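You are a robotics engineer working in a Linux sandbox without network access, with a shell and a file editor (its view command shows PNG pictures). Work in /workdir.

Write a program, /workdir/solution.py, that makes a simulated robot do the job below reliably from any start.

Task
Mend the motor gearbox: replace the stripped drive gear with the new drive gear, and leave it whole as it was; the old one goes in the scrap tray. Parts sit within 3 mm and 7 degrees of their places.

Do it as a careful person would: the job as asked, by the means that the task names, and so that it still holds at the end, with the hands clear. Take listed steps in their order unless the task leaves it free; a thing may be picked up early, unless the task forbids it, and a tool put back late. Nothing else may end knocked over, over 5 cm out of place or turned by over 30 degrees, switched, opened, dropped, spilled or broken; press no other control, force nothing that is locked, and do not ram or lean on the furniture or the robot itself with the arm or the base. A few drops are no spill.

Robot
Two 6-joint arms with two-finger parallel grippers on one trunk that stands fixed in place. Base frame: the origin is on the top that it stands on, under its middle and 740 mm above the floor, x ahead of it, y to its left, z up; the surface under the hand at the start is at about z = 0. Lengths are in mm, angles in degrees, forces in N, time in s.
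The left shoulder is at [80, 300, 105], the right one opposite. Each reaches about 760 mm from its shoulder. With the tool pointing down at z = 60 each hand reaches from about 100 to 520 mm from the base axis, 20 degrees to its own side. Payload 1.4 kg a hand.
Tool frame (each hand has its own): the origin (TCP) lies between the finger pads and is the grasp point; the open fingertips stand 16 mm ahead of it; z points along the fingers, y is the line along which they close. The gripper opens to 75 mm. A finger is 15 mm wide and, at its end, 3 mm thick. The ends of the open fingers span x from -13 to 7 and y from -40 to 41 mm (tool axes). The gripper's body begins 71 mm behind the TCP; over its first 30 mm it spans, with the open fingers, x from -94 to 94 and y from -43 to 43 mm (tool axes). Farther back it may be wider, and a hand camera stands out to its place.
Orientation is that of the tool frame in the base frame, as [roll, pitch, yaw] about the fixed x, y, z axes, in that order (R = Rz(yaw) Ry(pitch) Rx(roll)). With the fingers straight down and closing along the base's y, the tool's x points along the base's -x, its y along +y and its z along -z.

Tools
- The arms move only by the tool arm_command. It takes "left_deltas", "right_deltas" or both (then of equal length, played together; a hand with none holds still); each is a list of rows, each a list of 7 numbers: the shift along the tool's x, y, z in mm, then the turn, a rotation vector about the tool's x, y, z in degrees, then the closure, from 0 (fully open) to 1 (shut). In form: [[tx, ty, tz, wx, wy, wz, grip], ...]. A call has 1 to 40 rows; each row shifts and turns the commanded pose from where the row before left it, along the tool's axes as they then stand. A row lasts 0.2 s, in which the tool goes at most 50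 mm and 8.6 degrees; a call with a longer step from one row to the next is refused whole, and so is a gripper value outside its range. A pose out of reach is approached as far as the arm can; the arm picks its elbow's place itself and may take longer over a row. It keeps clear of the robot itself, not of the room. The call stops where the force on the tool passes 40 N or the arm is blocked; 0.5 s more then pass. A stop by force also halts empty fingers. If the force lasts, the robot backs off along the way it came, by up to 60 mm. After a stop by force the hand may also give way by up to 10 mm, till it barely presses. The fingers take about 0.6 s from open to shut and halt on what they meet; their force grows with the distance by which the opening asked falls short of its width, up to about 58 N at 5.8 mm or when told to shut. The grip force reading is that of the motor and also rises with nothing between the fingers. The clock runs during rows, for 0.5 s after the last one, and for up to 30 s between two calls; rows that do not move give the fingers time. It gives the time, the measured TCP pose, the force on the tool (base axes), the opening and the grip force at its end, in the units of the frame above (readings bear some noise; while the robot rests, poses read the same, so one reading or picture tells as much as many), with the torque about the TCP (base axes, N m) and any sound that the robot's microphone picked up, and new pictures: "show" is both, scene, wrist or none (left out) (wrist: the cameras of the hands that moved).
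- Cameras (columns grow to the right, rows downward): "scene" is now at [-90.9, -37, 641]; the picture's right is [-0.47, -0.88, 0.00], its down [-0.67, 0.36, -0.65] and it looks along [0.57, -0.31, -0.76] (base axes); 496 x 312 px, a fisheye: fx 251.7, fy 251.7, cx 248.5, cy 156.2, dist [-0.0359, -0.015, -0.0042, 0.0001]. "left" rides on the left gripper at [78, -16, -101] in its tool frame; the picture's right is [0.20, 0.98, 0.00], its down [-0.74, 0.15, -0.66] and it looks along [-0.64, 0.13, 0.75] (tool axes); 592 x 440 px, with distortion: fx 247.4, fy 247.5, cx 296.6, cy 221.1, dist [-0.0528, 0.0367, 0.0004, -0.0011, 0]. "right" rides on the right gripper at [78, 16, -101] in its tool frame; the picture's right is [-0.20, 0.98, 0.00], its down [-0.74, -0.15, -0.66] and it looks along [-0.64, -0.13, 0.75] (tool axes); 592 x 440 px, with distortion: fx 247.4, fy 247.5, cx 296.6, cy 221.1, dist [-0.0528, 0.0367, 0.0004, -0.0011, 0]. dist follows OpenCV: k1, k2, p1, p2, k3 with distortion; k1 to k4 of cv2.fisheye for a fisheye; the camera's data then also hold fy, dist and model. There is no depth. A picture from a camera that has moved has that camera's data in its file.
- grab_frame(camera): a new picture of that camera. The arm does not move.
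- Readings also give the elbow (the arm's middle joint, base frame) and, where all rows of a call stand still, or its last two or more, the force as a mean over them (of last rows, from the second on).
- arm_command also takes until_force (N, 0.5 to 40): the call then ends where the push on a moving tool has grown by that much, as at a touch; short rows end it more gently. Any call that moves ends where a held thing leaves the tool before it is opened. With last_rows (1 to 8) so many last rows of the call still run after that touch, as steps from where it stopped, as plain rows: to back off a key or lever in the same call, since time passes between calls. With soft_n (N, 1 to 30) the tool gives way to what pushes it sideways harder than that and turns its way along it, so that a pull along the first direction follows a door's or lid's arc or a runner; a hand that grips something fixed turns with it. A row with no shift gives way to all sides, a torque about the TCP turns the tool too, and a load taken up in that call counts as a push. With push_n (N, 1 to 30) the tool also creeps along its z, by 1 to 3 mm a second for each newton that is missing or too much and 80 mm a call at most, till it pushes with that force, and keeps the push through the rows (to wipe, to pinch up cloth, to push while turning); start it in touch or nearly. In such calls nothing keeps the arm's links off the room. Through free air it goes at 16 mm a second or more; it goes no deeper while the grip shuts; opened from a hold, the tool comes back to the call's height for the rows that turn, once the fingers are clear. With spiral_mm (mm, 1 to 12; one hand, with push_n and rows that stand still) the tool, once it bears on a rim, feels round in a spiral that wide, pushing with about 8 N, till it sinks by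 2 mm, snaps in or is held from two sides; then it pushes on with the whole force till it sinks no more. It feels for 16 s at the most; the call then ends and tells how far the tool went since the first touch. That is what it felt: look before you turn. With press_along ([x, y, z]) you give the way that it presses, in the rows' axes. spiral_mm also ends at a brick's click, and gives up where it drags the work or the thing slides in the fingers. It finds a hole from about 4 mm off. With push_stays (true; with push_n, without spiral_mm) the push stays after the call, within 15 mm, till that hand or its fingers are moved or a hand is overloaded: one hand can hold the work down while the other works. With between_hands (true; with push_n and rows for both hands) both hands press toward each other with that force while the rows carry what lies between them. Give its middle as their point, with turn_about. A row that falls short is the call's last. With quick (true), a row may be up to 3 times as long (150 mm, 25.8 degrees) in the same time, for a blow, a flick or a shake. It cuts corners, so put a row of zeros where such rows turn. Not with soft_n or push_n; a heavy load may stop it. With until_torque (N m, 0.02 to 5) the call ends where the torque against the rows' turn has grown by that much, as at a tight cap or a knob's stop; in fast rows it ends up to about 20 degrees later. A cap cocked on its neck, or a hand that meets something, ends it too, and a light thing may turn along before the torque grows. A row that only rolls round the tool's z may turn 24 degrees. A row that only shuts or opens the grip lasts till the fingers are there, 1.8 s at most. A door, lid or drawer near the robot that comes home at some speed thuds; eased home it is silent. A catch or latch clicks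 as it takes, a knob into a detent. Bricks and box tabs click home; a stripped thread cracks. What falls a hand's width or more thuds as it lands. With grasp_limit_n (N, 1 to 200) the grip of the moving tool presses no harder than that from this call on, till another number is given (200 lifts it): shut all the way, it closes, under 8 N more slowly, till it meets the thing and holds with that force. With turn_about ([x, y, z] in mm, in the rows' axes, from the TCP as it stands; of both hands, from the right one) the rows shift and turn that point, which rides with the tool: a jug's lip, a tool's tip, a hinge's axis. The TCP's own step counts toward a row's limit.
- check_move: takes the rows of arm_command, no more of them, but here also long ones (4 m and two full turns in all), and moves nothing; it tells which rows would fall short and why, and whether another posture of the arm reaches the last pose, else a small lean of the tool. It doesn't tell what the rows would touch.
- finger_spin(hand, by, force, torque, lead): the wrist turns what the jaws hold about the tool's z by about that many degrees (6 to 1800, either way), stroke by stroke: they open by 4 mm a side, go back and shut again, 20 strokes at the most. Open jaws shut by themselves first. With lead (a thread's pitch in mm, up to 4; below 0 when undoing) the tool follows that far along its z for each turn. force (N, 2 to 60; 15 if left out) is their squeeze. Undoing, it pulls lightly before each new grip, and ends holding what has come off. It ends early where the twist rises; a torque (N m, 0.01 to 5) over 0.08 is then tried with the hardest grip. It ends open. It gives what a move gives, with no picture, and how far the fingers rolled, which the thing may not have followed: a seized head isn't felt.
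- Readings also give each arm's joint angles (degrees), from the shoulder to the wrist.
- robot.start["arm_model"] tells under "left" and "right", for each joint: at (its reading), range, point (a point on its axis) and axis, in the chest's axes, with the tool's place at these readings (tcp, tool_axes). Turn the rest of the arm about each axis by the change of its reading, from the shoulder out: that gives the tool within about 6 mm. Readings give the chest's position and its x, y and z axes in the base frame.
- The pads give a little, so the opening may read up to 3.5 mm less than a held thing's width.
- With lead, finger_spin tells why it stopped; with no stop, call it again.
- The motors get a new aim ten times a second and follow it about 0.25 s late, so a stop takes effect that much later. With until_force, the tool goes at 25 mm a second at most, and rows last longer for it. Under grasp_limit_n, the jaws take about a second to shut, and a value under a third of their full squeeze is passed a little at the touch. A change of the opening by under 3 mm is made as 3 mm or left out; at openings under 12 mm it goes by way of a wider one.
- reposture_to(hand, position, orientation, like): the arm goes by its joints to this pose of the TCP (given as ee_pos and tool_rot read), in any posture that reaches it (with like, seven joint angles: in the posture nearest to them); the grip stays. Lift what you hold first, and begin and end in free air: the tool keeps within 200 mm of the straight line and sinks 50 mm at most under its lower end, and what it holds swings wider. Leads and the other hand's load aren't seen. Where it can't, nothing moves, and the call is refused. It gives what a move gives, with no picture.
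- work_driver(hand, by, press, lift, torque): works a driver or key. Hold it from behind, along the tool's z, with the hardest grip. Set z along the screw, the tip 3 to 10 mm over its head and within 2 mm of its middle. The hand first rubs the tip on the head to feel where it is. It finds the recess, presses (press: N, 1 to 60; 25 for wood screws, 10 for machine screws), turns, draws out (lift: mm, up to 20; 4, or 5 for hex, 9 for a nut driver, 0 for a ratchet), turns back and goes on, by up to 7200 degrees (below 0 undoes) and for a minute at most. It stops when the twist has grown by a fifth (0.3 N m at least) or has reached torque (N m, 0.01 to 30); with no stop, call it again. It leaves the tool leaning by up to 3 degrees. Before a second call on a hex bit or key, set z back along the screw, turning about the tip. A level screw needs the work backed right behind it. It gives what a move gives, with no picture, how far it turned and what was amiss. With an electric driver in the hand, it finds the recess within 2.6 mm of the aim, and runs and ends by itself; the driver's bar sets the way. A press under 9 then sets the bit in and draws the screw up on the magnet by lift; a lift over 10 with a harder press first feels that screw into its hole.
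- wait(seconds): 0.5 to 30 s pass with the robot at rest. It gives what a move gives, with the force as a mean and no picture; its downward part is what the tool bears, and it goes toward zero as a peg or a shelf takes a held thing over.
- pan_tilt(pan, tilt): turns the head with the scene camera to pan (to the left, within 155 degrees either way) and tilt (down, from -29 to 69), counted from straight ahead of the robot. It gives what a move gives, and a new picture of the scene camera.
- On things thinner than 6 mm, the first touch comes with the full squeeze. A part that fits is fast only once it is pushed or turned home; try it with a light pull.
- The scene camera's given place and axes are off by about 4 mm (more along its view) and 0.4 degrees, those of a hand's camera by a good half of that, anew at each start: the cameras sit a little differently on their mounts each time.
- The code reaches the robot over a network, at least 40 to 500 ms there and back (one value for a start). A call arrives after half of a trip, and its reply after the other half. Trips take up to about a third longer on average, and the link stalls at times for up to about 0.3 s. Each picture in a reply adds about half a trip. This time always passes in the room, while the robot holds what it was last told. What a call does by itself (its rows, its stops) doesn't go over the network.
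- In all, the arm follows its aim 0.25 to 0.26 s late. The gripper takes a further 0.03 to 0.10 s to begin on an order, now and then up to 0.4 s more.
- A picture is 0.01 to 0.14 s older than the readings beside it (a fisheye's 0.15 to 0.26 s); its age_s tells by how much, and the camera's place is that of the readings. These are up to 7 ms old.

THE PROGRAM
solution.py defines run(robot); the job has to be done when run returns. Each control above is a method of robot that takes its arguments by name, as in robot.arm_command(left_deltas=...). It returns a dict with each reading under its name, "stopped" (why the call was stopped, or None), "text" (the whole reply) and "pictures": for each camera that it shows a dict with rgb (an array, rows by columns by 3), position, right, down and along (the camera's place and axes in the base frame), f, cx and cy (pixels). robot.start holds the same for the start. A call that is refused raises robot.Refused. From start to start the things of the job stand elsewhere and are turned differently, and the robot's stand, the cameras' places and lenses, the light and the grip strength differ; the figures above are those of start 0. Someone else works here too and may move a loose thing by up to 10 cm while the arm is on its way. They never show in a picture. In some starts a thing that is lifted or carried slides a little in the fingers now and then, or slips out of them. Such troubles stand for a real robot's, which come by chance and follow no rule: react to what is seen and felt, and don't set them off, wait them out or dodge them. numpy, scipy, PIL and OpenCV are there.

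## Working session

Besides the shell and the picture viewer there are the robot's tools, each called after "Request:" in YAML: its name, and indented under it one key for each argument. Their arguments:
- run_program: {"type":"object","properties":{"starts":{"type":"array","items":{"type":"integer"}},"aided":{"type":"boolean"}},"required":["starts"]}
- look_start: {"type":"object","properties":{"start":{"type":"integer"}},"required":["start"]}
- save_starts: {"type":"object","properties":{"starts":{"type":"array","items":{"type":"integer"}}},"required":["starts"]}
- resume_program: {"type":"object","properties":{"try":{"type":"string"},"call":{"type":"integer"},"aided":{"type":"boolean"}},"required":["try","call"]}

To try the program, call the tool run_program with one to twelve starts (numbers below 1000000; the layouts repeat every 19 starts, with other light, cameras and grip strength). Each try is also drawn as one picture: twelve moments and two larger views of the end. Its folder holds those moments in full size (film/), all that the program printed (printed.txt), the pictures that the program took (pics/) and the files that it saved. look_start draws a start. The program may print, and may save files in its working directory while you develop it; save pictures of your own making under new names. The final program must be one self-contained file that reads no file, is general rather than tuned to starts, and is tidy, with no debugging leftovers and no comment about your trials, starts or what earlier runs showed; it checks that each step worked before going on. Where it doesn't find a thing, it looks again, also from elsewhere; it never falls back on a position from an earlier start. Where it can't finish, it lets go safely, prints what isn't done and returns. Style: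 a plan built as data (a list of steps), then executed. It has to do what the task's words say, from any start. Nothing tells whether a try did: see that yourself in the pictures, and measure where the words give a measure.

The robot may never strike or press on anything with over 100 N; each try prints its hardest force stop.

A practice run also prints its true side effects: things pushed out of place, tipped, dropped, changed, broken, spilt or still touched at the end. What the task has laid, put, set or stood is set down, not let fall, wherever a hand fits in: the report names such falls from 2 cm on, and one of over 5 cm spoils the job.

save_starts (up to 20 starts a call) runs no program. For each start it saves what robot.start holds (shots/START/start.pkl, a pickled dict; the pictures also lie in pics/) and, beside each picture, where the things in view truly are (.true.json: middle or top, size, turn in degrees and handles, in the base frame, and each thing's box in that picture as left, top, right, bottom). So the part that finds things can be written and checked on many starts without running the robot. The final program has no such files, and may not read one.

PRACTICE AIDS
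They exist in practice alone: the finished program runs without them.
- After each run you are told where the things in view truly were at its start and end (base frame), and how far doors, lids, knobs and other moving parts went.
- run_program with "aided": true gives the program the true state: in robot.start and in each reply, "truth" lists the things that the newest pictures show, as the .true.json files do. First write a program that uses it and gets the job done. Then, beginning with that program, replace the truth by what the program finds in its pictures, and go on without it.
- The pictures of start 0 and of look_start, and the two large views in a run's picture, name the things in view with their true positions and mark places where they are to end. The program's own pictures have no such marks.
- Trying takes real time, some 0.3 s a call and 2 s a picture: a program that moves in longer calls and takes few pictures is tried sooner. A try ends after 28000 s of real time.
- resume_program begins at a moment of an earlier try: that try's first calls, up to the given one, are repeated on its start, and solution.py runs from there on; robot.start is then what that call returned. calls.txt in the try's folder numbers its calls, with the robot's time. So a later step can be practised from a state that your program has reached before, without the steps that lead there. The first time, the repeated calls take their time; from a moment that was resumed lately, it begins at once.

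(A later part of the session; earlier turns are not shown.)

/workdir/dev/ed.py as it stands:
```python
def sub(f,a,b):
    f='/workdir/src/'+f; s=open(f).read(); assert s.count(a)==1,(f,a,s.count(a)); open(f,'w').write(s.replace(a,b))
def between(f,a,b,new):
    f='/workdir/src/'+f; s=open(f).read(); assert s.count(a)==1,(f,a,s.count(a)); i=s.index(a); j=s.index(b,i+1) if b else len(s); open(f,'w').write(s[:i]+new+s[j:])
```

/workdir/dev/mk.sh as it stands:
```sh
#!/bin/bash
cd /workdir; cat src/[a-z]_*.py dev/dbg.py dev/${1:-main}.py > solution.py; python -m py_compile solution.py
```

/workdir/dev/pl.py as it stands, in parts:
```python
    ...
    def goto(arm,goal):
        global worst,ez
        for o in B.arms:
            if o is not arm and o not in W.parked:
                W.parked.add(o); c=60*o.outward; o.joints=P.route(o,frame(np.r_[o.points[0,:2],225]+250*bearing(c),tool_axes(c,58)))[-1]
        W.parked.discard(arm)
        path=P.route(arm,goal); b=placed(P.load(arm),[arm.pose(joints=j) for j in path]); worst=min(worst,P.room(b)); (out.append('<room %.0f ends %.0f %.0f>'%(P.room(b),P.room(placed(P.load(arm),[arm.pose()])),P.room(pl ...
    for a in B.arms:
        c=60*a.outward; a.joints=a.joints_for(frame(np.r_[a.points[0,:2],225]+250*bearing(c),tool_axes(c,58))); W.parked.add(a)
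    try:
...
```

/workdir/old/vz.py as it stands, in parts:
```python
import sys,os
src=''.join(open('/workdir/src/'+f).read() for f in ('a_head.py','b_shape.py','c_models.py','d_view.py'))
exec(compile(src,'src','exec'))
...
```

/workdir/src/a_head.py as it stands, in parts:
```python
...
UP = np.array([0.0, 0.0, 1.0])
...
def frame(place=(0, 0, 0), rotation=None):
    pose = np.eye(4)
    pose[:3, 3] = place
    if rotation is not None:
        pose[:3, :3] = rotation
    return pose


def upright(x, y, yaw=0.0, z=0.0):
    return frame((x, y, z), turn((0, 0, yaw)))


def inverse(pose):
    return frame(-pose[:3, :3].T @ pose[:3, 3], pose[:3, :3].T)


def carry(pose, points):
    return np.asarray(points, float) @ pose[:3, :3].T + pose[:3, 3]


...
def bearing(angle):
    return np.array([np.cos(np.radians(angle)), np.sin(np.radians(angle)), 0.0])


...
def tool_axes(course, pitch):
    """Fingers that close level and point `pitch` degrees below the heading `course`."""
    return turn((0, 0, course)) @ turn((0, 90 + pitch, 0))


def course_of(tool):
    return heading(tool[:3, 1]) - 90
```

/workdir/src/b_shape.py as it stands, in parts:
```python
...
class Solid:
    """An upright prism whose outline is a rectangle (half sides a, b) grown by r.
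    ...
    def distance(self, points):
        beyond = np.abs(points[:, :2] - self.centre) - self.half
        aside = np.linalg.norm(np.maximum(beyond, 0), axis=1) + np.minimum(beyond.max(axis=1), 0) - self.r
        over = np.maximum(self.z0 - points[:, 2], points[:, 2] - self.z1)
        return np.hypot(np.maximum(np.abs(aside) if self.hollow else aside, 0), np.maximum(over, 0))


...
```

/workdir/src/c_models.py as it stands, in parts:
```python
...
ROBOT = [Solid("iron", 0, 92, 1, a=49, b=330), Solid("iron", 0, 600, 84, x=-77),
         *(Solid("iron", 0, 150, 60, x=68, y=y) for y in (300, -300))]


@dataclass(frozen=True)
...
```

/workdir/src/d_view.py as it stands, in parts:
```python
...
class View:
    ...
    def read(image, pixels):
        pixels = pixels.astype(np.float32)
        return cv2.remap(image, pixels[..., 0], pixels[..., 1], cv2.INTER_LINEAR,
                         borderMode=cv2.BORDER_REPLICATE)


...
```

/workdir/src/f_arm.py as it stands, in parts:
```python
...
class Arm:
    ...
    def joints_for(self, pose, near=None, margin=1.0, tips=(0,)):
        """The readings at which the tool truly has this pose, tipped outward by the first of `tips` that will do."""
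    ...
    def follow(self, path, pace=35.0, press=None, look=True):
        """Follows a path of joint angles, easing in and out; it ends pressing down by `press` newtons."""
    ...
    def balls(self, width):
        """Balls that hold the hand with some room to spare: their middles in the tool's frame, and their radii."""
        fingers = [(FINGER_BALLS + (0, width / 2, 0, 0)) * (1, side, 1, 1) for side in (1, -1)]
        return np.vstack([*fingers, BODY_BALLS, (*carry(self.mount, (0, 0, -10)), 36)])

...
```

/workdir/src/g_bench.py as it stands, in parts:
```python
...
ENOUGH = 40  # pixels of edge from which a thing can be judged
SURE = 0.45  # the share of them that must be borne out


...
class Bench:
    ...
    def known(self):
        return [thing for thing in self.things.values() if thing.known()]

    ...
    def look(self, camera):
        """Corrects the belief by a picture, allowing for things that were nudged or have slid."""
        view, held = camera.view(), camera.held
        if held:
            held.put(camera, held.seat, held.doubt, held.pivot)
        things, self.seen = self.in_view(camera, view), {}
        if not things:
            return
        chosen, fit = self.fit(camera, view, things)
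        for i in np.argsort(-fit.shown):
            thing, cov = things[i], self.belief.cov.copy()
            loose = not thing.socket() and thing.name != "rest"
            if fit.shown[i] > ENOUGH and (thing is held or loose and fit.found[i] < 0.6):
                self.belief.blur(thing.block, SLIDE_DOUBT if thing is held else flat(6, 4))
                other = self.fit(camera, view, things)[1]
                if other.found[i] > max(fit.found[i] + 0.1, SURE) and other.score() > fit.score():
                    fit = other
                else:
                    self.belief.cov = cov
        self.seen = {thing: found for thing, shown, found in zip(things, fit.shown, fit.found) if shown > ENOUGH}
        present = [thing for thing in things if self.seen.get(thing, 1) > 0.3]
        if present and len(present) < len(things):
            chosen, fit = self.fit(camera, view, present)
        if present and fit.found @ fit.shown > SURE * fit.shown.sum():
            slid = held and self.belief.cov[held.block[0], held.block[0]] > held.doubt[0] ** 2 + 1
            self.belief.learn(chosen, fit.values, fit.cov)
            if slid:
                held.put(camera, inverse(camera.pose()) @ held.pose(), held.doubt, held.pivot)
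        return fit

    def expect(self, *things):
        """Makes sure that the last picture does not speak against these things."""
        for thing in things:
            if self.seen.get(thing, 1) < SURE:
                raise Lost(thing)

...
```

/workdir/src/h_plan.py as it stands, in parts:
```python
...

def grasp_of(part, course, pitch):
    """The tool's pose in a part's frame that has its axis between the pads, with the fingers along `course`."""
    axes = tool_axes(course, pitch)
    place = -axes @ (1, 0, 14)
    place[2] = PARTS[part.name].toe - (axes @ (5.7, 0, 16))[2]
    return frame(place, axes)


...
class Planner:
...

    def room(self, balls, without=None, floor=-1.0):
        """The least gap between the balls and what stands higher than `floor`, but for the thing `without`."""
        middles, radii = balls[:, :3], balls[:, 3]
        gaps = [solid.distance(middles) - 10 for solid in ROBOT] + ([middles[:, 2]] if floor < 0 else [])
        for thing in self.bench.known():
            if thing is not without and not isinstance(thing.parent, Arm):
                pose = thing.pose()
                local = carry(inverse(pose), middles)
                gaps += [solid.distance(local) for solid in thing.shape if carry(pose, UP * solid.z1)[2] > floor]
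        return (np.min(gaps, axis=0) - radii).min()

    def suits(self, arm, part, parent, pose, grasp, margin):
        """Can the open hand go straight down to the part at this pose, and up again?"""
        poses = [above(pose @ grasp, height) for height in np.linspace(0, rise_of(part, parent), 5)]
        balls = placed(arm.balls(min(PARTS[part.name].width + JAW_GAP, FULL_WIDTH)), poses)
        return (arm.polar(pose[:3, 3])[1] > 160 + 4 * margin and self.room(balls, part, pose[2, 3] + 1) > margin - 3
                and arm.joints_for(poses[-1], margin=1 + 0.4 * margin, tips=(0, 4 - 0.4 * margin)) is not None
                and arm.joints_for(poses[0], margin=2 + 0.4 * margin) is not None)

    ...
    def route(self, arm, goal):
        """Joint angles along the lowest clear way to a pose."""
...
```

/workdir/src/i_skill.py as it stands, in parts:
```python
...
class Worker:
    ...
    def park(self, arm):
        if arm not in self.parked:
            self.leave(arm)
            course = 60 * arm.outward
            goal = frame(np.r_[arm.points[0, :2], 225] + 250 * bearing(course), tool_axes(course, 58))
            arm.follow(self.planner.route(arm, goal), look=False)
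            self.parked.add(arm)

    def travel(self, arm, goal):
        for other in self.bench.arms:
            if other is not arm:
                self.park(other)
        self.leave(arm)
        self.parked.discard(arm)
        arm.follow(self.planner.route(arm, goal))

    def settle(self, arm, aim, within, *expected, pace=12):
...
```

View /tmp/m.png

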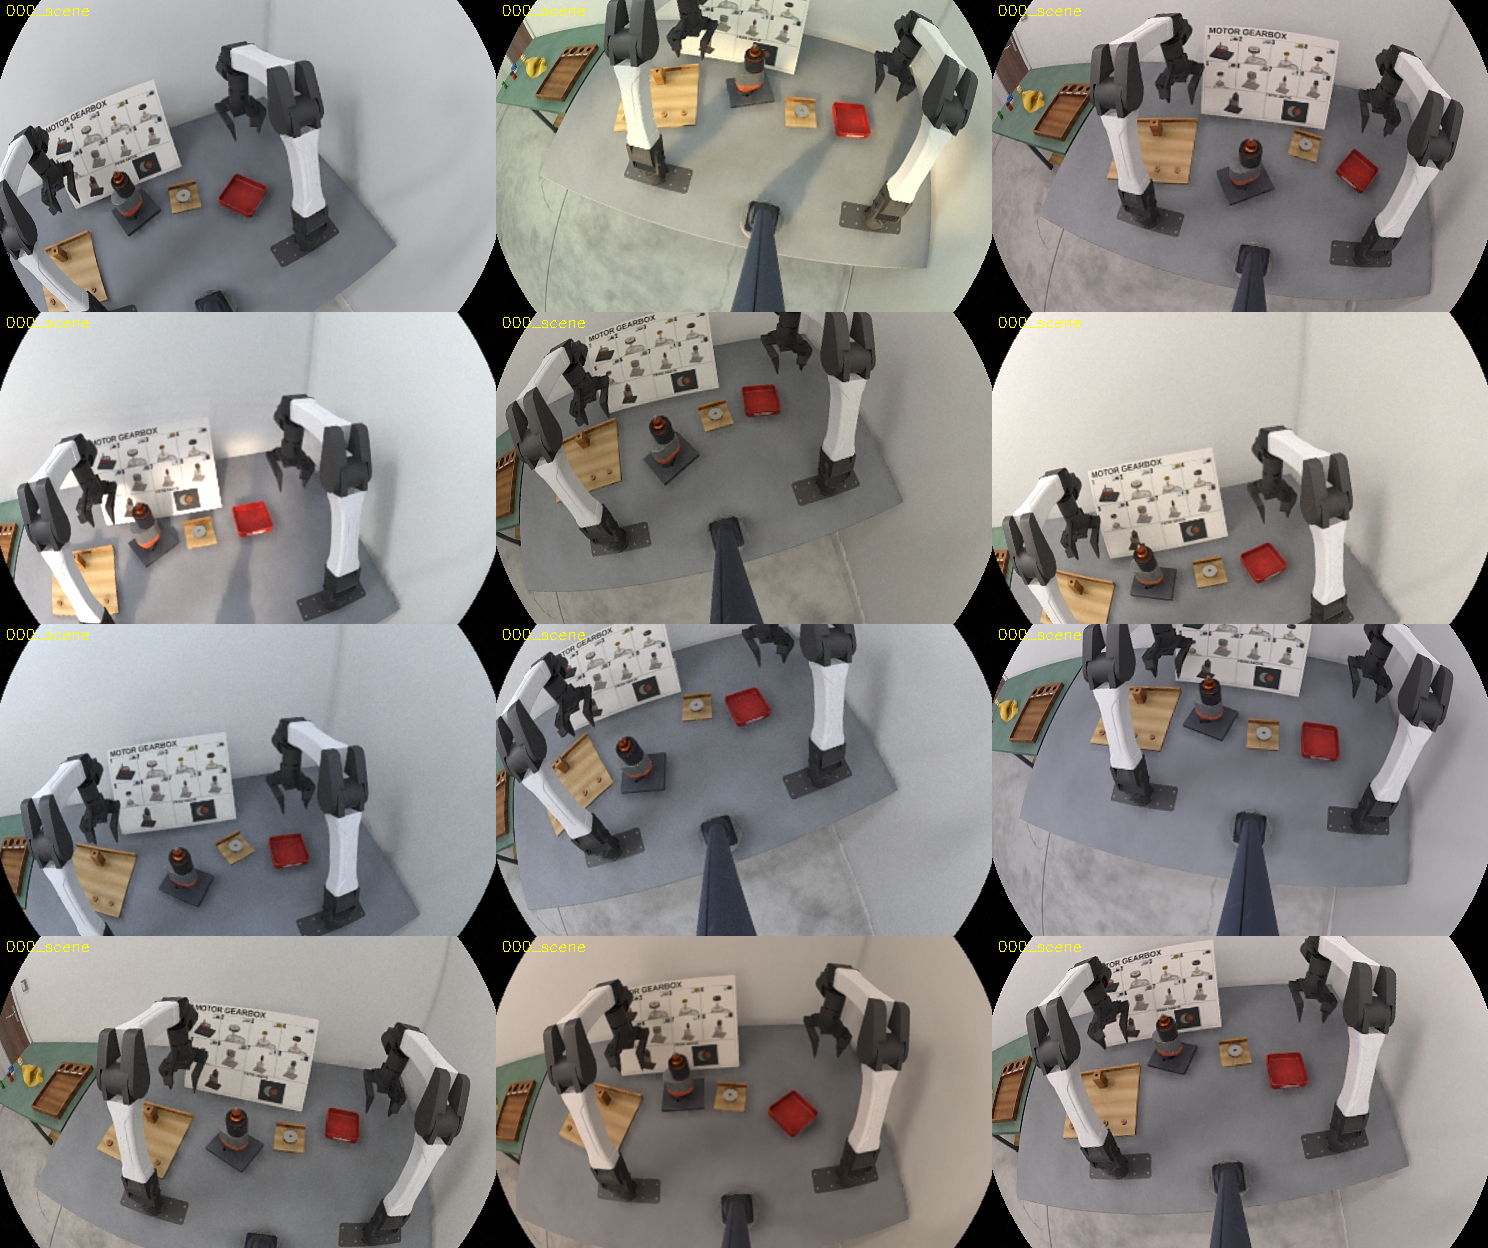

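View /tmp/m2.png

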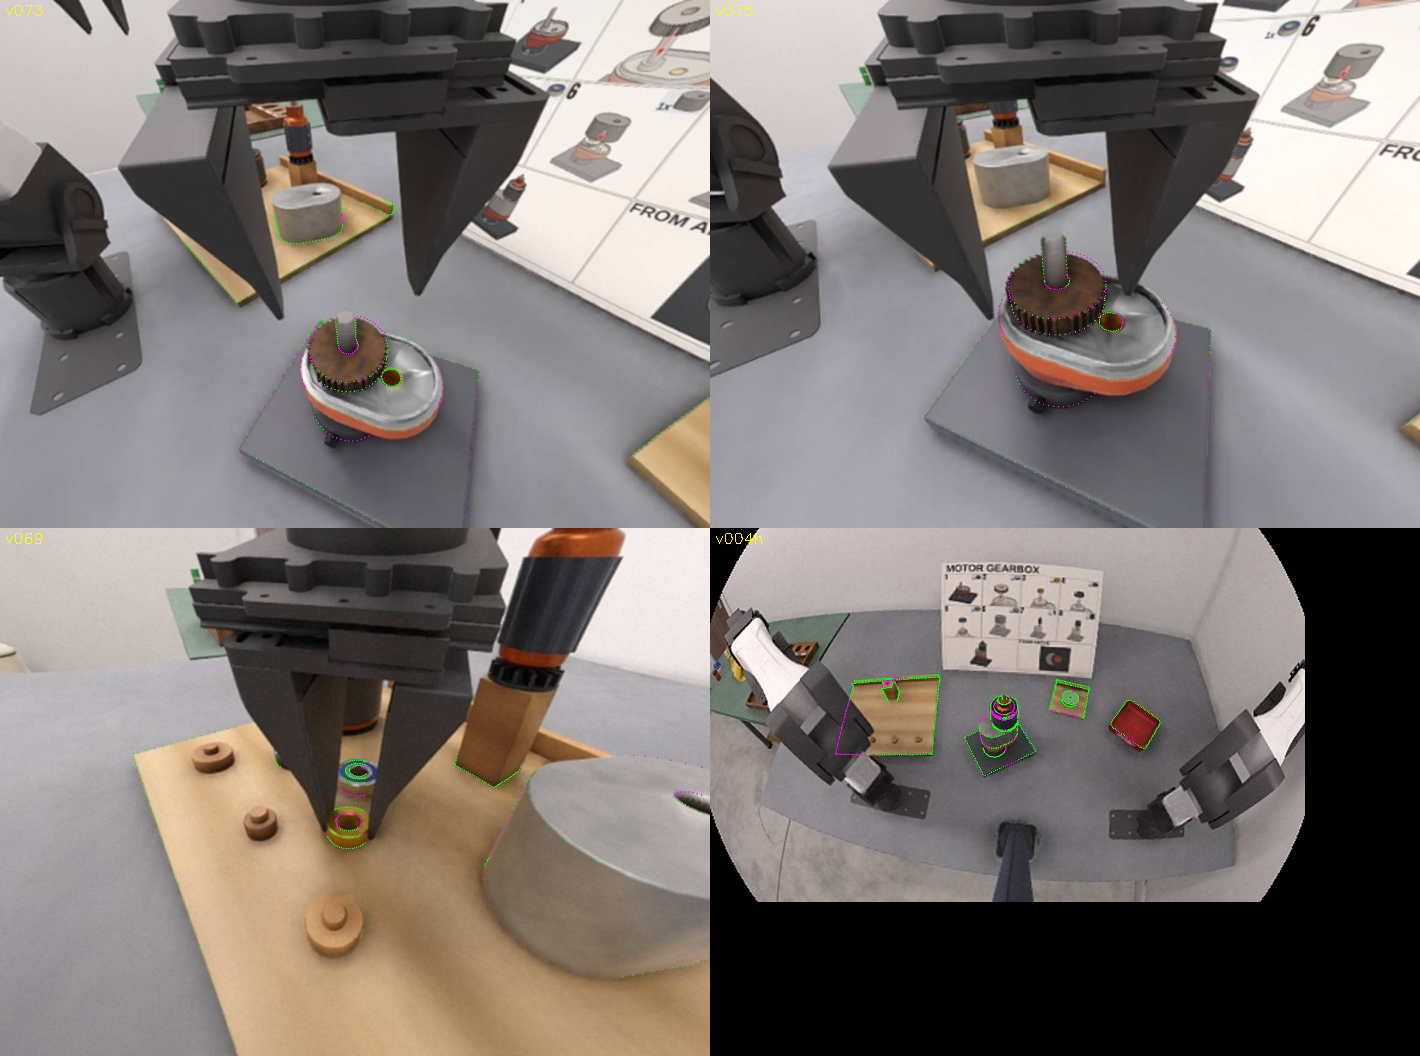

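View /tmp/m3.png

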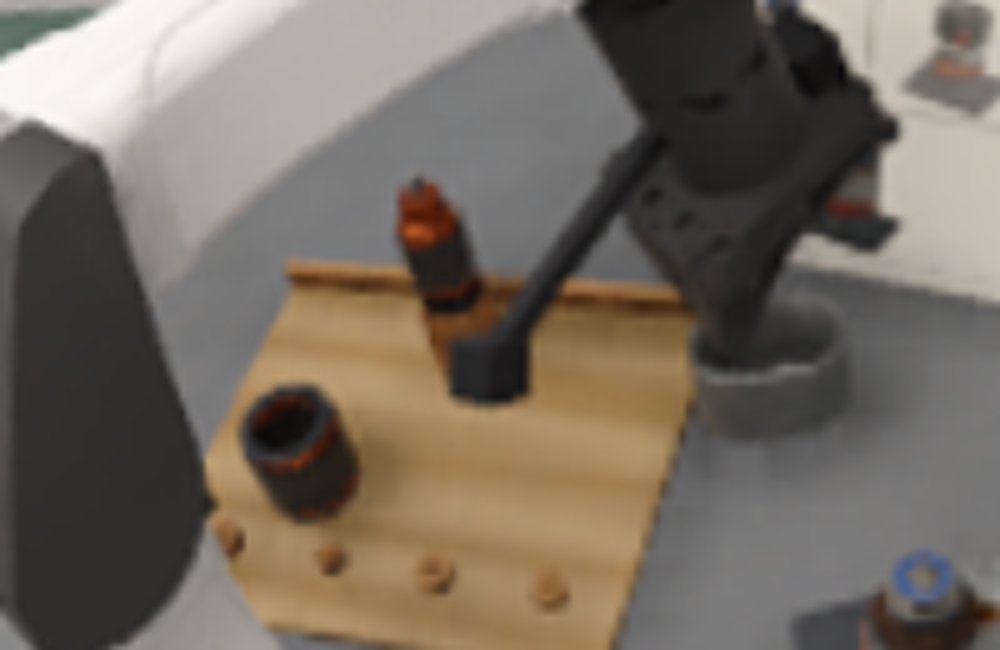

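```bash
cd /workdir/dev; python - <<'E'
from ed import *
sub('h_plan.py','''def grasp_of(''','''def parking(arm):
    """Where a hand waits: up, drawn in and off the middle of the table. A wall stands to the right."""
    course = 45 if arm.side == "left" else 0
    return frame(np.r_[arm.points[0, :2], 235] + 230 * bearing(course), tool_axes(course, 58))


def grasp_of(''')
between('h_plan.py','    def room(','    def suits(','''    def room(self, arm, balls, without=None, floor=-1.0):
        """The least gap between an arm's balls and what stands higher than `floor`, but for the thing `without`."""
        middles, radii = balls[:, :3], balls[:, 3]
        gaps = [solid.distance(middles) - 10 for solid in ROBOT] + ([middles[:, 2]] if floor < 0 else [])
        for pose in (parking(other) for other in self.bench.arms if other is not arm):
            gaps.append(PARKED_ARM.distance(carry(inverse(upright(*pose[:2, 3], course_of(pose))), middles)))
        for thing in self.bench.known():
            if thing is not without and not isinstance(thing.parent, Arm):
                pose = thing.pose()
                local = carry(inverse(pose), middles)
                gaps += [solid.distance(local) for solid in thing.shape if carry(pose, UP * solid.z1)[2] > floor]
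        return (np.min(gaps, axis=0) - radii).min()

''')
s=open('/workdir/src/h_plan.py').read().replace('self.room(','self.room(arm, '); open('/workdir/src/h_plan.py','w').write(s)
sub('c_models.py','''for y in (300, -300))]
''','''for y in (300, -300))]
PARKED_ARM = Solid("iron", 200, 600, 75, x=-130, a=120)  # about the point on the table under its tool
''')
sub('i_skill.py','''            course = 60 * arm.outward
            goal = frame(np.r_[arm.points[0, :2], 225] + 250 * bearing(course), tool_axes(course, 58))
            arm.follow(self.planner.route(arm, goal), look=False)
''','''            arm.follow(self.planner.route(arm, parking(arm)), look=False)
''')
sub('i_skill.py','''        arm.follow(self.planner.route(arm, goal))
''','''        arm.follow(self.planner.route(arm, goal), pace=20 if arm.held else 35)
''')
sub('g_bench.py','''            if self.seen.get(thing, 1) < SURE:
''','''            if self.seen.get(thing, 1) < THERE:
''')
sub('g_bench.py','self.seen.get(thing, 1) > 0.3]','self.seen.get(thing, 1) > THERE]')
sub('g_bench.py','''SURE = 0.45  # the share of them that must be borne out
''','''SURE = 0.45  # the share of them that must be borne out for a new place to be believed
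THERE = 0.3  # and the share below which a thing has gone from its old place
''')
s=open('pl.py').read()
s=s.replace('P.room(','P.room(arm,').replace("c=60*o.outward; o.joints=P.route(o,frame(np.r_[o.points[0,:2],225]+250*bearing(c),tool_axes(c,58)))[-1]","o.joints=P.route(o,parking(o))[-1]").replace("c=60*a.outward; a.joints=a.joints_for(frame(np.r_[a.points[0,:2],225]+250*bearing(c),tool_axes(c,58)))","a.joints=a.joints_for(parking(a))")
open('pl.py','w').write(s)
E
export OMP_NUM_THREADS=1; (timeout 550 python pl.py 0 1 3 7 > /tmp/a.txt 2>&1 &) ; timeout 550 python pl.py 11 12 16 17 > /tmp/b.txt 2>&1; sleep 5; cat /tmp/a.txt /tmp/b.txt | sed 's/coilL p56 [0-9/>-]* | armat.*| spaceL p[0-9]* [0-9/>-]* | old/old/' | cut -c1-200; ./mk.sh
```

```text
0 43s room 6 easel 86 old gR p64 511/0>221/-30 | new gL p80 449/0>350/0 | spaceL p80 179/30>350/0 | ratchL p80 215/30>350/0 | beariL p80 316/-30>350/0 | coverL p60 220/30>356/-38 | armatL p60 258/0>36
1 33s room 9 easel 64 old gL p64 354/0>564/-15 | new gL p80 441/0>357/0 | spaceL p80 221/-30>357/0 | ratchL p80 331/-15>357/0 | beariL p80 336/0>357/0 | coverL p75 260/0>367/-36 | armatL p60 314/0>374
3 30s room 2 easel 60 coilL p56 342/0>283/0 | armatL p60 343/0>277/0 | coverL p75 336/-33>200/30 | beariL p80 326/0>269/0 | ratchL p80 326/0>322/-30 | spaceL p80 326/0>224/30 | <room 2 ends 2 28> | ol
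11 45s room 5 easel 74 old gL p58 368/0>536/-15 | new gL p80 478/0>374/0 | spaceL p80 179/30>374/0 | ratchL p72 238/-30>372/0 | beariL p80 217/15>374/0 | coverL p75 215/-30>375/-86 | armatL p60 269/0>
12 35s room 8 easel 87 old gL p64 347/0>560/0 | new gL p80 451/0>351/0 | spaceL p80 210/30>351/0 | ratchL p80 327/-15>351/0 | beariL p80 302/0>351/0 | coverL p75 228/15>350/82 | armatL p60 288/0>342/0
16 31s room 7 easel 70 old gL p64 384/0>553/-15 | new gL p80 469/0>388/0 | spaceL p80 346/0>388/0 | ratchL p80 323/30>388/0 | beariL p80 286/0>388/0 | coverL p75 223/14>391/-79 | armatL p60 317/0>388/
17 32s room 9 easel 84 old gL p72 314/0>509/0 | new gL p80 399/0>316/0 | spaceL p80 217/30>316/0 | ratchL p80 315/-30>316/0 | beariL p80 271/0>316/0 | coverL p75 203/30>326/-34 | armatL p60 280/0>333/
```

Request:
run_program:
  starts: [0,1,2,3,5,6,7,8,9,10,11,12]
  aided: true

```text
start 0: the program ran to its end; ended at 84 s after 16 calls; force stops 0; side effects: gc armature is still touched; picture: runs/009_start0/film.png
truly, at the start (base frame, mm): drill gear case middle [366.0, 107.0, 51.0], turned -71.0 degrees; drive gear middle [340.0, -53.0, 22.0], turned -100.0 degrees; armature middle [370.0, 95.0, 125.0], turned -71.0 degrees; field coil middle [370.0, 95.0, 136.0], turned -71.0 degrees; gear cover middle [366.0, 107.0, 86.0], turned -71.0 degrees; scrap top [268.0, -213.0, 4.0], turned -56.0 degrees; scrap tray middle [268.0, -213.0, 14.0], turned -56.0 degrees; strip-down board middle [238.0, 415.0, 33.0], turned -88.0 degrees; gearbox leaflet middle [565.0, 123.0, 133.0], turned -90.0 degrees; spares board middle [345.0, -54.0, 13.0], turned -100.0 degrees
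truly, at the end (base frame, mm): drill gear case middle [366.0, 107.0, 51.0], turned -71.0 degrees; drive gear middle [340.0, -53.0, 22.0], turned -100.0 degrees; armature middle [369.0, 95.0, 125.0], turned -71.0 degrees; field coil middle [368.0, 95.0, 136.0], turned -70.0 degrees; gear cover middle [366.0, 107.0, 86.0], turned -71.0 degrees; scrap top [268.0, -213.0, 4.0], turned -56.0 degrees; gearbox leaflet middle [565.0, 123.0, 133.0], turned -90.0 degrees; spares board middle [345.0, -54.0, 13.0], turned -100.0 degrees; scrap tray middle [268.0, -213.0, 14.0], turned -56.0 degrees; strip-down board middle [238.0, 415.0, 33.0], turned -88.0 degrees
#16 take left coil - the left hand was stopped: stopped in row 5 (left hand): the held thing left the tool; the commanded pose is now the measured one
Stopped, as the left hand was stopped: stopped in row 5 (left hand): the held thing left the tool; the commanded pose is now the measured one. Not done: move coil board; move armature rest; move cover board; move bearing board; move ratchet board; move spacer board; move old gear tray; move new gear case; move spacer case; move ratchet case; move bearing case; move cover case; move armature case; move coil case; end
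calls 16 time 83.5 cpu 70

start 1: the program ran to its end; ended at 310 s after 70 calls; force stops 0; side effects: none; picture: runs/009_start1/film.png
truly, at the start (base frame, mm): drill gear case middle [379.0, 113.0, 51.0], turned -67.0 degrees; drive gear middle [327.0, -53.0, 22.0], turned -81.0 degrees; armature middle [384.0, 101.0, 125.0], turned -67.0 degrees; field coil middle [384.0, 101.0, 136.0], turned -67.0 degrees; gear cover middle [379.0, 113.0, 86.0], turned -67.0 degrees; scrap top [344.0, -209.0, 4.0], turned -79.0 degrees; scrap tray middle [344.0, -209.0, 14.0], turned -79.0 degrees; strip-down board middle [300.0, 397.0, 33.0], turned -74.0 degrees; gearbox leaflet middle [594.0, 190.0, 133.0], turned -93.0 degrees; spares board middle [332.0, -53.0, 13.0], turned -81.0 degrees
truly, at the end (base frame, mm): drill gear case middle [379.0, 113.0, 51.0], turned -67.0 degrees; drive gear middle [327.0, -53.0, 22.0], turned -81.0 degrees; spindle spacer middle [374.0, 124.0, 82.0], turned -67.0 degrees; ball bearing middle [397.0, 309.0, 13.0], turned -37.0 degrees; field coil middle [272.0, 491.0, 35.0], turned 7.0 degrees; gear cover middle [321.0, 316.0, 33.0], turned 3.0 degrees; stripped drive gear middle [374.0, 124.0, 73.0], turned -67.0 degrees; scrap top [344.0, -209.0, 4.0], turned -79.0 degrees; spares board middle [332.0, -53.0, 13.0], turned -81.0 degrees; gearbox leaflet middle [594.0, 190.0, 133.0], turned -93.0 degrees; scrap tray middle [344.0, -209.0, 14.0], turned -79.0 degrees; strip-down board middle [300.0, 397.0, 33.0], turned -74.0 degrees
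#70 settle left 1.3 spacer - the case is not where it was
Stopped, as the case is not where it was. Not done: move spacer board; move old gear tray; move new gear case; move spacer case; move ratchet case; move bearing case; move cover case; move armature case; move coil case; end
calls 70 time 309.8 cpu 172

start 2: the program ran to its end; ended at 820 s after 190 calls; force stops 0; side effects: none; picture: runs/009_start2/film.png
truly, at the start (base frame, mm): drill gear case middle [225.0, 62.0, 51.0], turned -57.0 degrees; drive gear middle [372.0, -99.0, 22.0], turned -99.0 degrees; armature middle [232.0, 51.0, 125.0], turned -57.0 degrees; field coil middle [232.0, 51.0, 136.0], turned -57.0 degrees; gear cover middle [225.0, 62.0, 86.0], turned -57.0 degrees; scrap top [316.0, -274.0, 4.0], turned -126.0 degrees; scrap tray middle [316.0, -274.0, 14.0], turned -126.0 degrees; strip-down board middle [273.0, 369.0, 33.0], turned -81.0 degrees; spares board middle [377.0, -100.0, 13.0], turned -99.0 degrees; gearbox leaflet middle [552.0, 49.0, 133.0], turned -87.0 degrees
truly, at the end (base frame, mm): drill gear case middle [225.0, 62.0, 51.0], turned -57.0 degrees; armature middle [232.0, 51.0, 126.0], turned -58.0 degrees; field coil middle [232.0, 51.0, 137.0], turned -56.0 degrees; gear cover middle [225.0, 62.0, 87.0], turned -57.0 degrees; stripped drive gear middle [316.0, -274.0, 9.0], turned -117.0 degrees; scrap top [316.0, -274.0, 4.0], turned -126.0 degrees; scrap tray middle [316.0, -274.0, 14.0], turned -126.0 degrees; strip-down board middle [273.0, 369.0, 33.0], turned -81.0 degrees; spares board middle [377.0, -100.0, 13.0], turned -98.0 degrees
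Done.
calls 190 time 819.9 cpu 411

start 3: the program ran to its end; ended at 467 s after 92 calls; force stops 0; side effects: none; picture: runs/009_start3/film.png
truly, at the start (base frame, mm): drill gear case middle [369.0, 160.0, 51.0], turned -58.0 degrees; drive gear middle [374.0, 6.0, 22.0], turned -89.0 degrees; armature middle [376.0, 149.0, 125.0], turned -58.0 degrees; field coil middle [376.0, 149.0, 136.0], turned -58.0 degrees; gear cover middle [369.0, 160.0, 86.0], turned -58.0 degrees; scrap top [388.0, -164.0, 4.0], turned -91.0 degrees; scrap tray middle [388.0, -164.0, 14.0], turned -91.0 degrees; strip-down board middle [253.0, 426.0, 33.0], turned -86.0 degrees; gearbox leaflet middle [571.0, 126.0, 133.0], turned -91.0 degrees; spares board middle [379.0, 6.0, 13.0], turned -89.0 degrees
truly, at the end (base frame, mm): drill gear case middle [369.0, 160.0, 51.0], turned -58.0 degrees; drive gear middle [396.0, 76.0, 13.0], turned 110.0 degrees; ball bearing middle [330.0, 319.0, 13.0], turned -31.0 degrees; field coil middle [232.0, 521.0, 35.0], turned 19.0 degrees; gear cover middle [258.0, 343.0, 33.0], turned 43.0 degrees; stripped drive gear middle [389.0, -164.0, 9.0], turned -90.0 degrees; scrap top [388.0, -164.0, 4.0], turned -91.0 degrees; spares board middle [379.0, 6.0, 13.0], turned -89.0 degrees; gearbox leaflet middle [571.0, 126.0, 133.0], turned -91.0 degrees; scrap tray middle [388.0, -164.0, 14.0], turned -91.0 degrees; strip-down board middle [253.0, 426.0, 33.0], turned -86.0 degrees
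#92 put left case - the left hand was stopped: stopped in row 13 (left hand): the held thing left the tool; the commanded pose is now the measured one
Stopped, as the left hand was stopped: stopped in row 13 (left hand): the held thing left the tool; the commanded pose is now the measured one. Not done: move new gear case; move spacer case; move ratchet case; move bearing case; move cover case; move armature case; move coil case; end
calls 92 time 466.9 cpu 214

start 5: the program ran to its end; ended at 501 s after 113 calls; force stops 0; side effects: none; picture: runs/009_start5/film.png
truly, at the start (base frame, mm): drill gear case middle [340.0, 111.0, 51.0], turned -107.0 degrees; drive gear middle [331.0, -65.0, 22.0], turned -93.0 degrees; armature middle [336.0, 99.0, 125.0], turned -107.0 degrees; field coil middle [336.0, 99.0, 136.0], turned -107.0 degrees; gear cover middle [340.0, 111.0, 86.0], turned -107.0 degrees; scrap top [318.0, -229.0, 4.0], turned -80.0 degrees; scrap tray middle [318.0, -229.0, 14.0], turned -80.0 degrees; strip-down board middle [280.0, 402.0, 33.0], turned -105.0 degrees; spares board middle [336.0, -65.0, 13.0], turned -93.0 degrees; gearbox leaflet middle [561.0, 51.0, 133.0], turned -90.0 degrees
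truly, at the end (base frame, mm): drill gear case middle [340.0, 111.0, 51.0], turned -107.0 degrees; drive gear middle [343.0, 124.0, 73.0], turned -71.0 degrees; spindle spacer middle [380.0, 439.0, 13.0], turned -40.0 degrees; hammer ratchet middle [257.0, 422.0, 14.0], turned -13.0 degrees; ball bearing middle [343.0, 471.0, 13.0], turned -74.0 degrees; armature middle [338.0, 378.0, 80.0], turned -55.0 degrees; field coil middle [289.0, 484.0, 35.0], turned -32.0 degrees; gear cover middle [283.0, 313.0, 33.0], turned 33.0 degrees; stripped drive gear middle [319.0, -229.0, 9.0], turned -147.0 degrees; scrap top [319.0, -229.0, 4.0], turned -80.0 degrees; strip-down board middle [280.0, 402.0, 33.0], turned -105.0 degrees; scrap tray middle [319.0, -229.0, 14.0], turned -80.0 degrees; spares board middle [336.0, -65.0, 13.0], turned -93.0 degrees
#113 take left spacer - the spacer is not where it was
Stopped, as the spacer is not where it was. Not done: move spacer case; move ratchet case; move bearing case; move cover case; move armature case; move coil case; end
calls 113 time 500.2 cpu 220

start 6: the program ran to its end; ended at 251 s after 57 calls; force stops 0; side effects: none; picture: runs/009_start6/film.png
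truly, at the start (base frame, mm): drill gear case middle [278.0, 66.0, 51.0], turned -125.0 degrees; drive gear middle [370.0, -102.0, 22.0], turned -69.0 degrees; armature middle [270.0, 55.0, 125.0], turned -125.0 degrees; field coil middle [270.0, 55.0, 136.0], turned -125.0 degrees; gear cover middle [278.0, 66.0, 86.0], turned -125.0 degrees; scrap top [316.0, -258.0, 4.0], turned -97.0 degrees; scrap tray middle [316.0, -258.0, 14.0], turned -97.0 degrees; strip-down board middle [330.0, 383.0, 33.0], turned -106.0 degrees; spares board middle [374.0, -101.0, 13.0], turned -69.0 degrees; gearbox leaflet middle [602.0, 75.0, 133.0], turned -91.0 degrees
truly, at the end (base frame, mm): drill gear case middle [278.0, 66.0, 51.0], turned -125.0 degrees; drive gear middle [370.0, -102.0, 22.0], turned -69.0 degrees; hammer ratchet middle [285.0, 77.0, 90.0], turned -119.0 degrees; ball bearing middle [285.0, 77.0, 99.0], turned -120.0 degrees; armature middle [387.0, 358.0, 80.0], turned -66.0 degrees; gear cover middle [305.0, 301.0, 33.0], turned 31.0 degrees; stripped drive gear middle [285.0, 76.0, 73.0], turned -121.0 degrees; scrap top [316.0, -258.0, 4.0], turned -97.0 degrees; spares board middle [374.0, -101.0, 13.0], turned -69.0 degrees; scrap tray middle [316.0, -258.0, 14.0], turned -97.0 degrees; gearbox leaflet middle [602.0, 75.0, 133.0], turned -91.0 degrees; strip-down board middle [330.0, 383.0, 33.0], turned -106.0 degrees
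#57 take left bearing - the bearing is not where it was
Stopped, as the bearing is not where it was. Not done: move bearing board; move ratchet board; move spacer board; move old gear tray; move new gear case; move spacer case; move ratchet case; move bearing case; move cover case; move armature case; move coil case; end
calls 57 time 250.9 cpu 151

start 7: the program ran to its end; ended at 482 s after 107 calls; force stops 0; side effects: none; picture: runs/009_start7/film.png
truly, at the start (base frame, mm): drill gear case middle [236.0, 152.0, 51.0], turned -105.0 degrees; drive gear middle [388.0, -52.0, 22.0], turned -106.0 degrees; armature middle [233.0, 139.0, 125.0], turned -105.0 degrees; field coil middle [233.0, 139.0, 136.0], turned -105.0 degrees; gear cover middle [236.0, 152.0, 86.0], turned -105.0 degrees; scrap top [335.0, -196.0, 4.0], turned -87.0 degrees; scrap tray middle [335.0, -196.0, 14.0], turned -87.0 degrees; strip-down board middle [302.0, 417.0, 33.0], turned -68.0 degrees; gearbox leaflet middle [596.0, 183.0, 133.0], turned -94.0 degrees; spares board middle [393.0, -53.0, 13.0], turned -106.0 degrees
truly, at the end (base frame, mm): drill gear case middle [236.0, 152.0, 51.0], turned -105.0 degrees; drive gear middle [240.0, 164.0, 73.0], turned -95.0 degrees; hammer ratchet middle [328.0, 507.0, 14.0], turned -47.0 degrees; ball bearing middle [407.0, 345.0, 13.0], turned -62.0 degrees; armature middle [368.0, 426.0, 80.0], turned -39.0 degrees; field coil middle [271.0, 502.0, 35.0], turned -18.0 degrees; gear cover middle [335.0, 334.0, 33.0], turned 7.0 degrees; stripped drive gear middle [333.0, -180.0, 9.0], turned -159.0 degrees; scrap top [335.0, -196.0, 4.0], turned -87.0 degrees; scrap tray middle [335.0, -196.0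, 14.0], turned -87.0 degrees; strip-down board middle [307.0, 412.0, 33.0], turned -69.0 degrees; spares board middle [393.0, -53.0, 13.0], turned -106.0 degrees; gearbox leaflet middle [596.0, 183.0, 133.0], turned -94.0 degrees
#107 put left case - the new gear is not where it was
Stopped, as the new gear is not where it was. Not done: move new gear case; move spacer case; move ratchet case; move bearing case; move cover case; move armature case; move coil case; end
calls 107 time 481.5 cpu 257

start 8: the program ran to its end; ended at 427 s after 100 calls; force stops 0; side effects: gc worn is still touched; picture: runs/009_start8/film.png
truly, at the start (base frame, mm): drill gear case middle [316.0, 153.0, 51.0], turned -107.0 degrees; drive gear middle [274.0, -7.0, 22.0], turned -87.0 degrees; armature middle [312.0, 140.0, 125.0], turned -107.0 degrees; field coil middle [312.0, 140.0, 136.0], turned -107.0 degrees; gear cover middle [316.0, 153.0, 86.0], turned -107.0 degrees; scrap top [280.0, -172.0, 4.0], turned -89.0 degrees; strip-down board middle [311.0, 412.0, 33.0], turned -91.0 degrees; scrap tray middle [280.0, -172.0, 14.0], turned -89.0 degrees; gearbox leaflet middle [556.0, 96.0, 133.0], turned -93.0 degrees; spares board middle [279.0, -7.0, 13.0], turned -87.0 degrees
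truly, at the end (base frame, mm): drive gear middle [274.0, -7.0, 22.0], turned -87.0 degrees; hammer ratchet middle [353.0, 481.0, 14.0], turned -48.0 degrees; armature middle [374.0, 404.0, 80.0], turned -54.0 degrees; field coil middle [284.0, 483.0, 35.0], turned -36.0 degrees; gear cover middle [304.0, 327.0, 33.0], turned 6.0 degrees; stripped drive gear middle [278.0, -160.0, 10.0], turned -142.0 degrees; scrap top [280.0, -172.0, 4.0], turned -89.0 degrees; scrap tray middle [280.0, -172.0, 14.0], turned -89.0 degrees; spares board middle [279.0, -7.0, 13.0], turned -87.0 degrees; gearbox leaflet middle [556.0, 96.0, 133.0], turned -93.0 degrees
#100 lower left True - the old gear stays 3 mm high
Stopped, as the old gear stays 3 mm high. Not done: move old gear tray; move new gear case; move spacer case; move ratchet case; move bearing case; move cover case; move armature case; move coil case; end
calls 100 time 427.3 cpu 219

start 9: the program ran to its end; ended at 613 s after 136 calls; force stops 0; side effects: none; picture: runs/009_start9/film.png
truly, at the start (base frame, mm): drill gear case middle [287.0, 115.0, 51.0], turned -116.0 degrees; drive gear middle [338.0, -41.0, 22.0], turned -89.0 degrees; armature middle [281.0, 104.0, 125.0], turned -116.0 degrees; field coil middle [281.0, 104.0, 136.0], turned -116.0 degrees; gear cover middle [287.0, 115.0, 86.0], turned -116.0 degrees; scrap top [410.0, -209.0, 4.0], turned -96.0 degrees; scrap tray middle [410.0, -209.0, 14.0], turned -96.0 degrees; strip-down board middle [270.0, 414.0, 33.0], turned -96.0 degrees; gearbox leaflet middle [572.0, 127.0, 133.0], turned -96.0 degrees; spares board middle [343.0, -41.0, 13.0], turned -89.0 degrees
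truly, at the end (base frame, mm): drill gear case middle [287.0, 115.0, 51.0], turned -116.0 degrees; drive gear middle [292.0, 127.0, 73.0], turned -74.0 degrees; ball bearing middle [293.0, 127.0, 99.0], turned -113.0 degrees; armature middle [331.0, 400.0, 80.0], turned -54.0 degrees; field coil middle [266.0, 513.0, 35.0], turned -28.0 degrees; gear cover middle [239.0, 379.0, 33.0], turned 49.0 degrees; stripped drive gear middle [410.0, -209.0, 9.0], turned -162.0 degrees; scrap top [410.0, -209.0, 4.0], turned -96.0 degrees; strip-down board middle [270.0, 414.0, 33.0], turned -96.0 degrees; scrap tray middle [410.0, -209.0, 14.0], turned -96.0 degrees; spares board middle [343.0, -40.0, 13.0], turned -89.0 degrees; gearbox leaflet middle [572.0, 127.0, 133.0], turned -96.0 degrees
#136 take left cover - the cover is not where it was
Stopped, as the cover is not where it was. Not done: move cover case; move armature case; move coil case; end
calls 136 time 613.2 cpu 302

start 10: the program ran to its end; ended at 819 s after 182 calls; force stops 0; side effects: none; picture: runs/009_start10/film.png
truly, at the start (base frame, mm): drill gear case middle [360.0, 145.0, 51.0], turned -89.0 degrees; drive gear middle [335.0, -1.0, 22.0], turned -99.0 degrees; armature middle [360.0, 132.0, 125.0], turned -89.0 degrees; field coil middle [360.0, 132.0, 136.0], turned -89.0 degrees; gear cover middle [360.0, 145.0, 86.0], turned -89.0 degrees; scrap top [265.0, -177.0, 4.0], turned -56.0 degrees; gearbox leaflet middle [560.0, 175.0, 133.0], turned -90.0 degrees; strip-down board middle [294.0, 444.0, 33.0], turned -108.0 degrees; scrap tray middle [265.0, -177.0, 14.0], turned -56.0 degrees; spares board middle [340.0, -2.0, 13.0], turned -99.0 degrees
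truly, at the end (base frame, mm): drill gear case middle [360.0, 145.0, 51.0], turned -89.0 degrees; armature middle [360.0, 131.0, 126.0], turned -94.0 degrees; field coil middle [360.0, 131.0, 137.0], turned -86.0 degrees; gear cover middle [360.0, 144.0, 87.0], turned -89.0 degrees; stripped drive gear middle [265.0, -177.0, 9.0], turned -131.0 degrees; scrap top [265.0, -177.0, 4.0], turned -56.0 degrees; strip-down board middle [294.0, 444.0, 33.0], turned -108.0 degrees; scrap tray middle [265.0, -177.0, 14.0], turned -56.0 degrees; spares board middle [340.0, -2.0, 13.0], turned -99.0 degrees
Done.
calls 182 time 818.6 cpu 381

start 11: the program ran to its end; ended at 11 s after 4 calls; force stops 0; side effects: none; picture: runs/009_start11/film.png
truly, at the start (base frame, mm): drill gear case middle [398.0, 135.0, 51.0], turned -113.0 degrees; drive gear middle [375.0, -62.0, 22.0], turned -89.0 degrees; armature middle [393.0, 123.0, 125.0], turned -113.0 degrees; field coil middle [393.0, 123.0, 136.0], turned -113.0 degrees; gear cover middle [398.0, 135.0, 86.0], turned -113.0 degrees; scrap top [292.0, -204.0, 4.0], turned -92.0 degrees; scrap tray middle [292.0, -204.0, 14.0], turned -92.0 degrees; strip-down board middle [265.0, 378.0, 33.0], turned -91.0 degrees; gearbox leaflet middle [592.0, 182.0, 133.0], turned -88.0 degrees; spares board middle [380.0, -62.0, 13.0], turned -89.0 degrees
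truly, at the end (base frame, mm): drill gear case middle [398.0, 135.0, 51.0], turned -113.0 degrees; drive gear middle [375.0, -62.0, 22.0], turned -89.0 degrees; armature middle [393.0, 123.0, 125.0], turned -113.0 degrees; field coil middle [393.0, 123.0, 136.0], turned -113.0 degrees; gear cover middle [398.0, 135.0, 86.0], turned -113.0 degrees; scrap top [292.0, -204.0, 4.0], turned -92.0 degrees; strip-down board middle [265.0, 378.0, 33.0], turned -91.0 degrees; scrap tray middle [292.0, -204.0, 14.0], turned -92.0 degrees; spares board middle [380.0, -62.0, 13.0], turned -89.0 degrees
#4 find case - the case was not found
Stopped, as the case was not found. Not done: find case; find board; find spares; find tray; survey tray; survey board; survey case; move coil board; move armature rest; move cover board; move bearing board; move ratchet board; move spacer board; move old gear tray; move new gear case; move spacer case; move ratchet case; move bearing case; move cover case; move armature case; move coil case; end
calls 4 time None cpu 30

start 12: the program ran to its end; ended at 756 s after 166 calls; force stops 0; side effects: gc cover is still touched; picture: runs/009_start12/film.png
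truly, at the start (base frame, mm): drill gear case middle [354.0, 109.0, 51.0], turned -131.0 degrees; drive gear middle [337.0, -58.0, 22.0], turned -88.0 degrees; armature middle [345.0, 99.0, 125.0], turned -131.0 degrees; field coil middle [345.0, 99.0, 136.0], turned -131.0 degrees; gear cover middle [354.0, 109.0, 86.0], turned -131.0 degrees; scrap top [354.0, -200.0, 4.0], turned -64.0 degrees; scrap tray middle [354.0, -200.0, 14.0], turned -64.0 degrees; strip-down board middle [267.0, 411.0, 33.0], turned -75.0 degrees; gearbox leaflet middle [596.0, 192.0, 133.0], turned -87.0 degrees; spares board middle [342.0, -58.0, 13.0], turned -88.0 degrees
truly, at the end (base frame, mm): drill gear case middle [354.0, 109.0, 51.0], turned -131.0 degrees; drive gear middle [362.0, 119.0, 73.0], turned -67.0 degrees; armature middle [329.0, 419.0, 80.0], turned -73.0 degrees; field coil middle [254.0, 508.0, 35.0], turned -51.0 degrees; gear cover middle [357.0, 111.0, 143.0], turned -131.0 degrees; stripped drive gear middle [346.0, -187.0, 9.0], turned -160.0 degrees; scrap top [354.0, -200.0, 4.0], turned -64.0 degrees; spares board middle [342.0, -58.0, 13.0], turned -88.0 degrees; gearbox leaflet middle [596.0, 192.0, 133.0], turned -87.0 degrees; scrap tray middle [354.0, -200.0, 14.0], turned -64.0 degrees; strip-down board middle [267.0, 411.0, 33.0], turned -75.0 degrees
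#166 put left case - the case is not where it was
Stopped, as the case is not where it was. Not done: move cover case; move armature case; move coil case; end
calls 166 time 755.2 cpu 365
```

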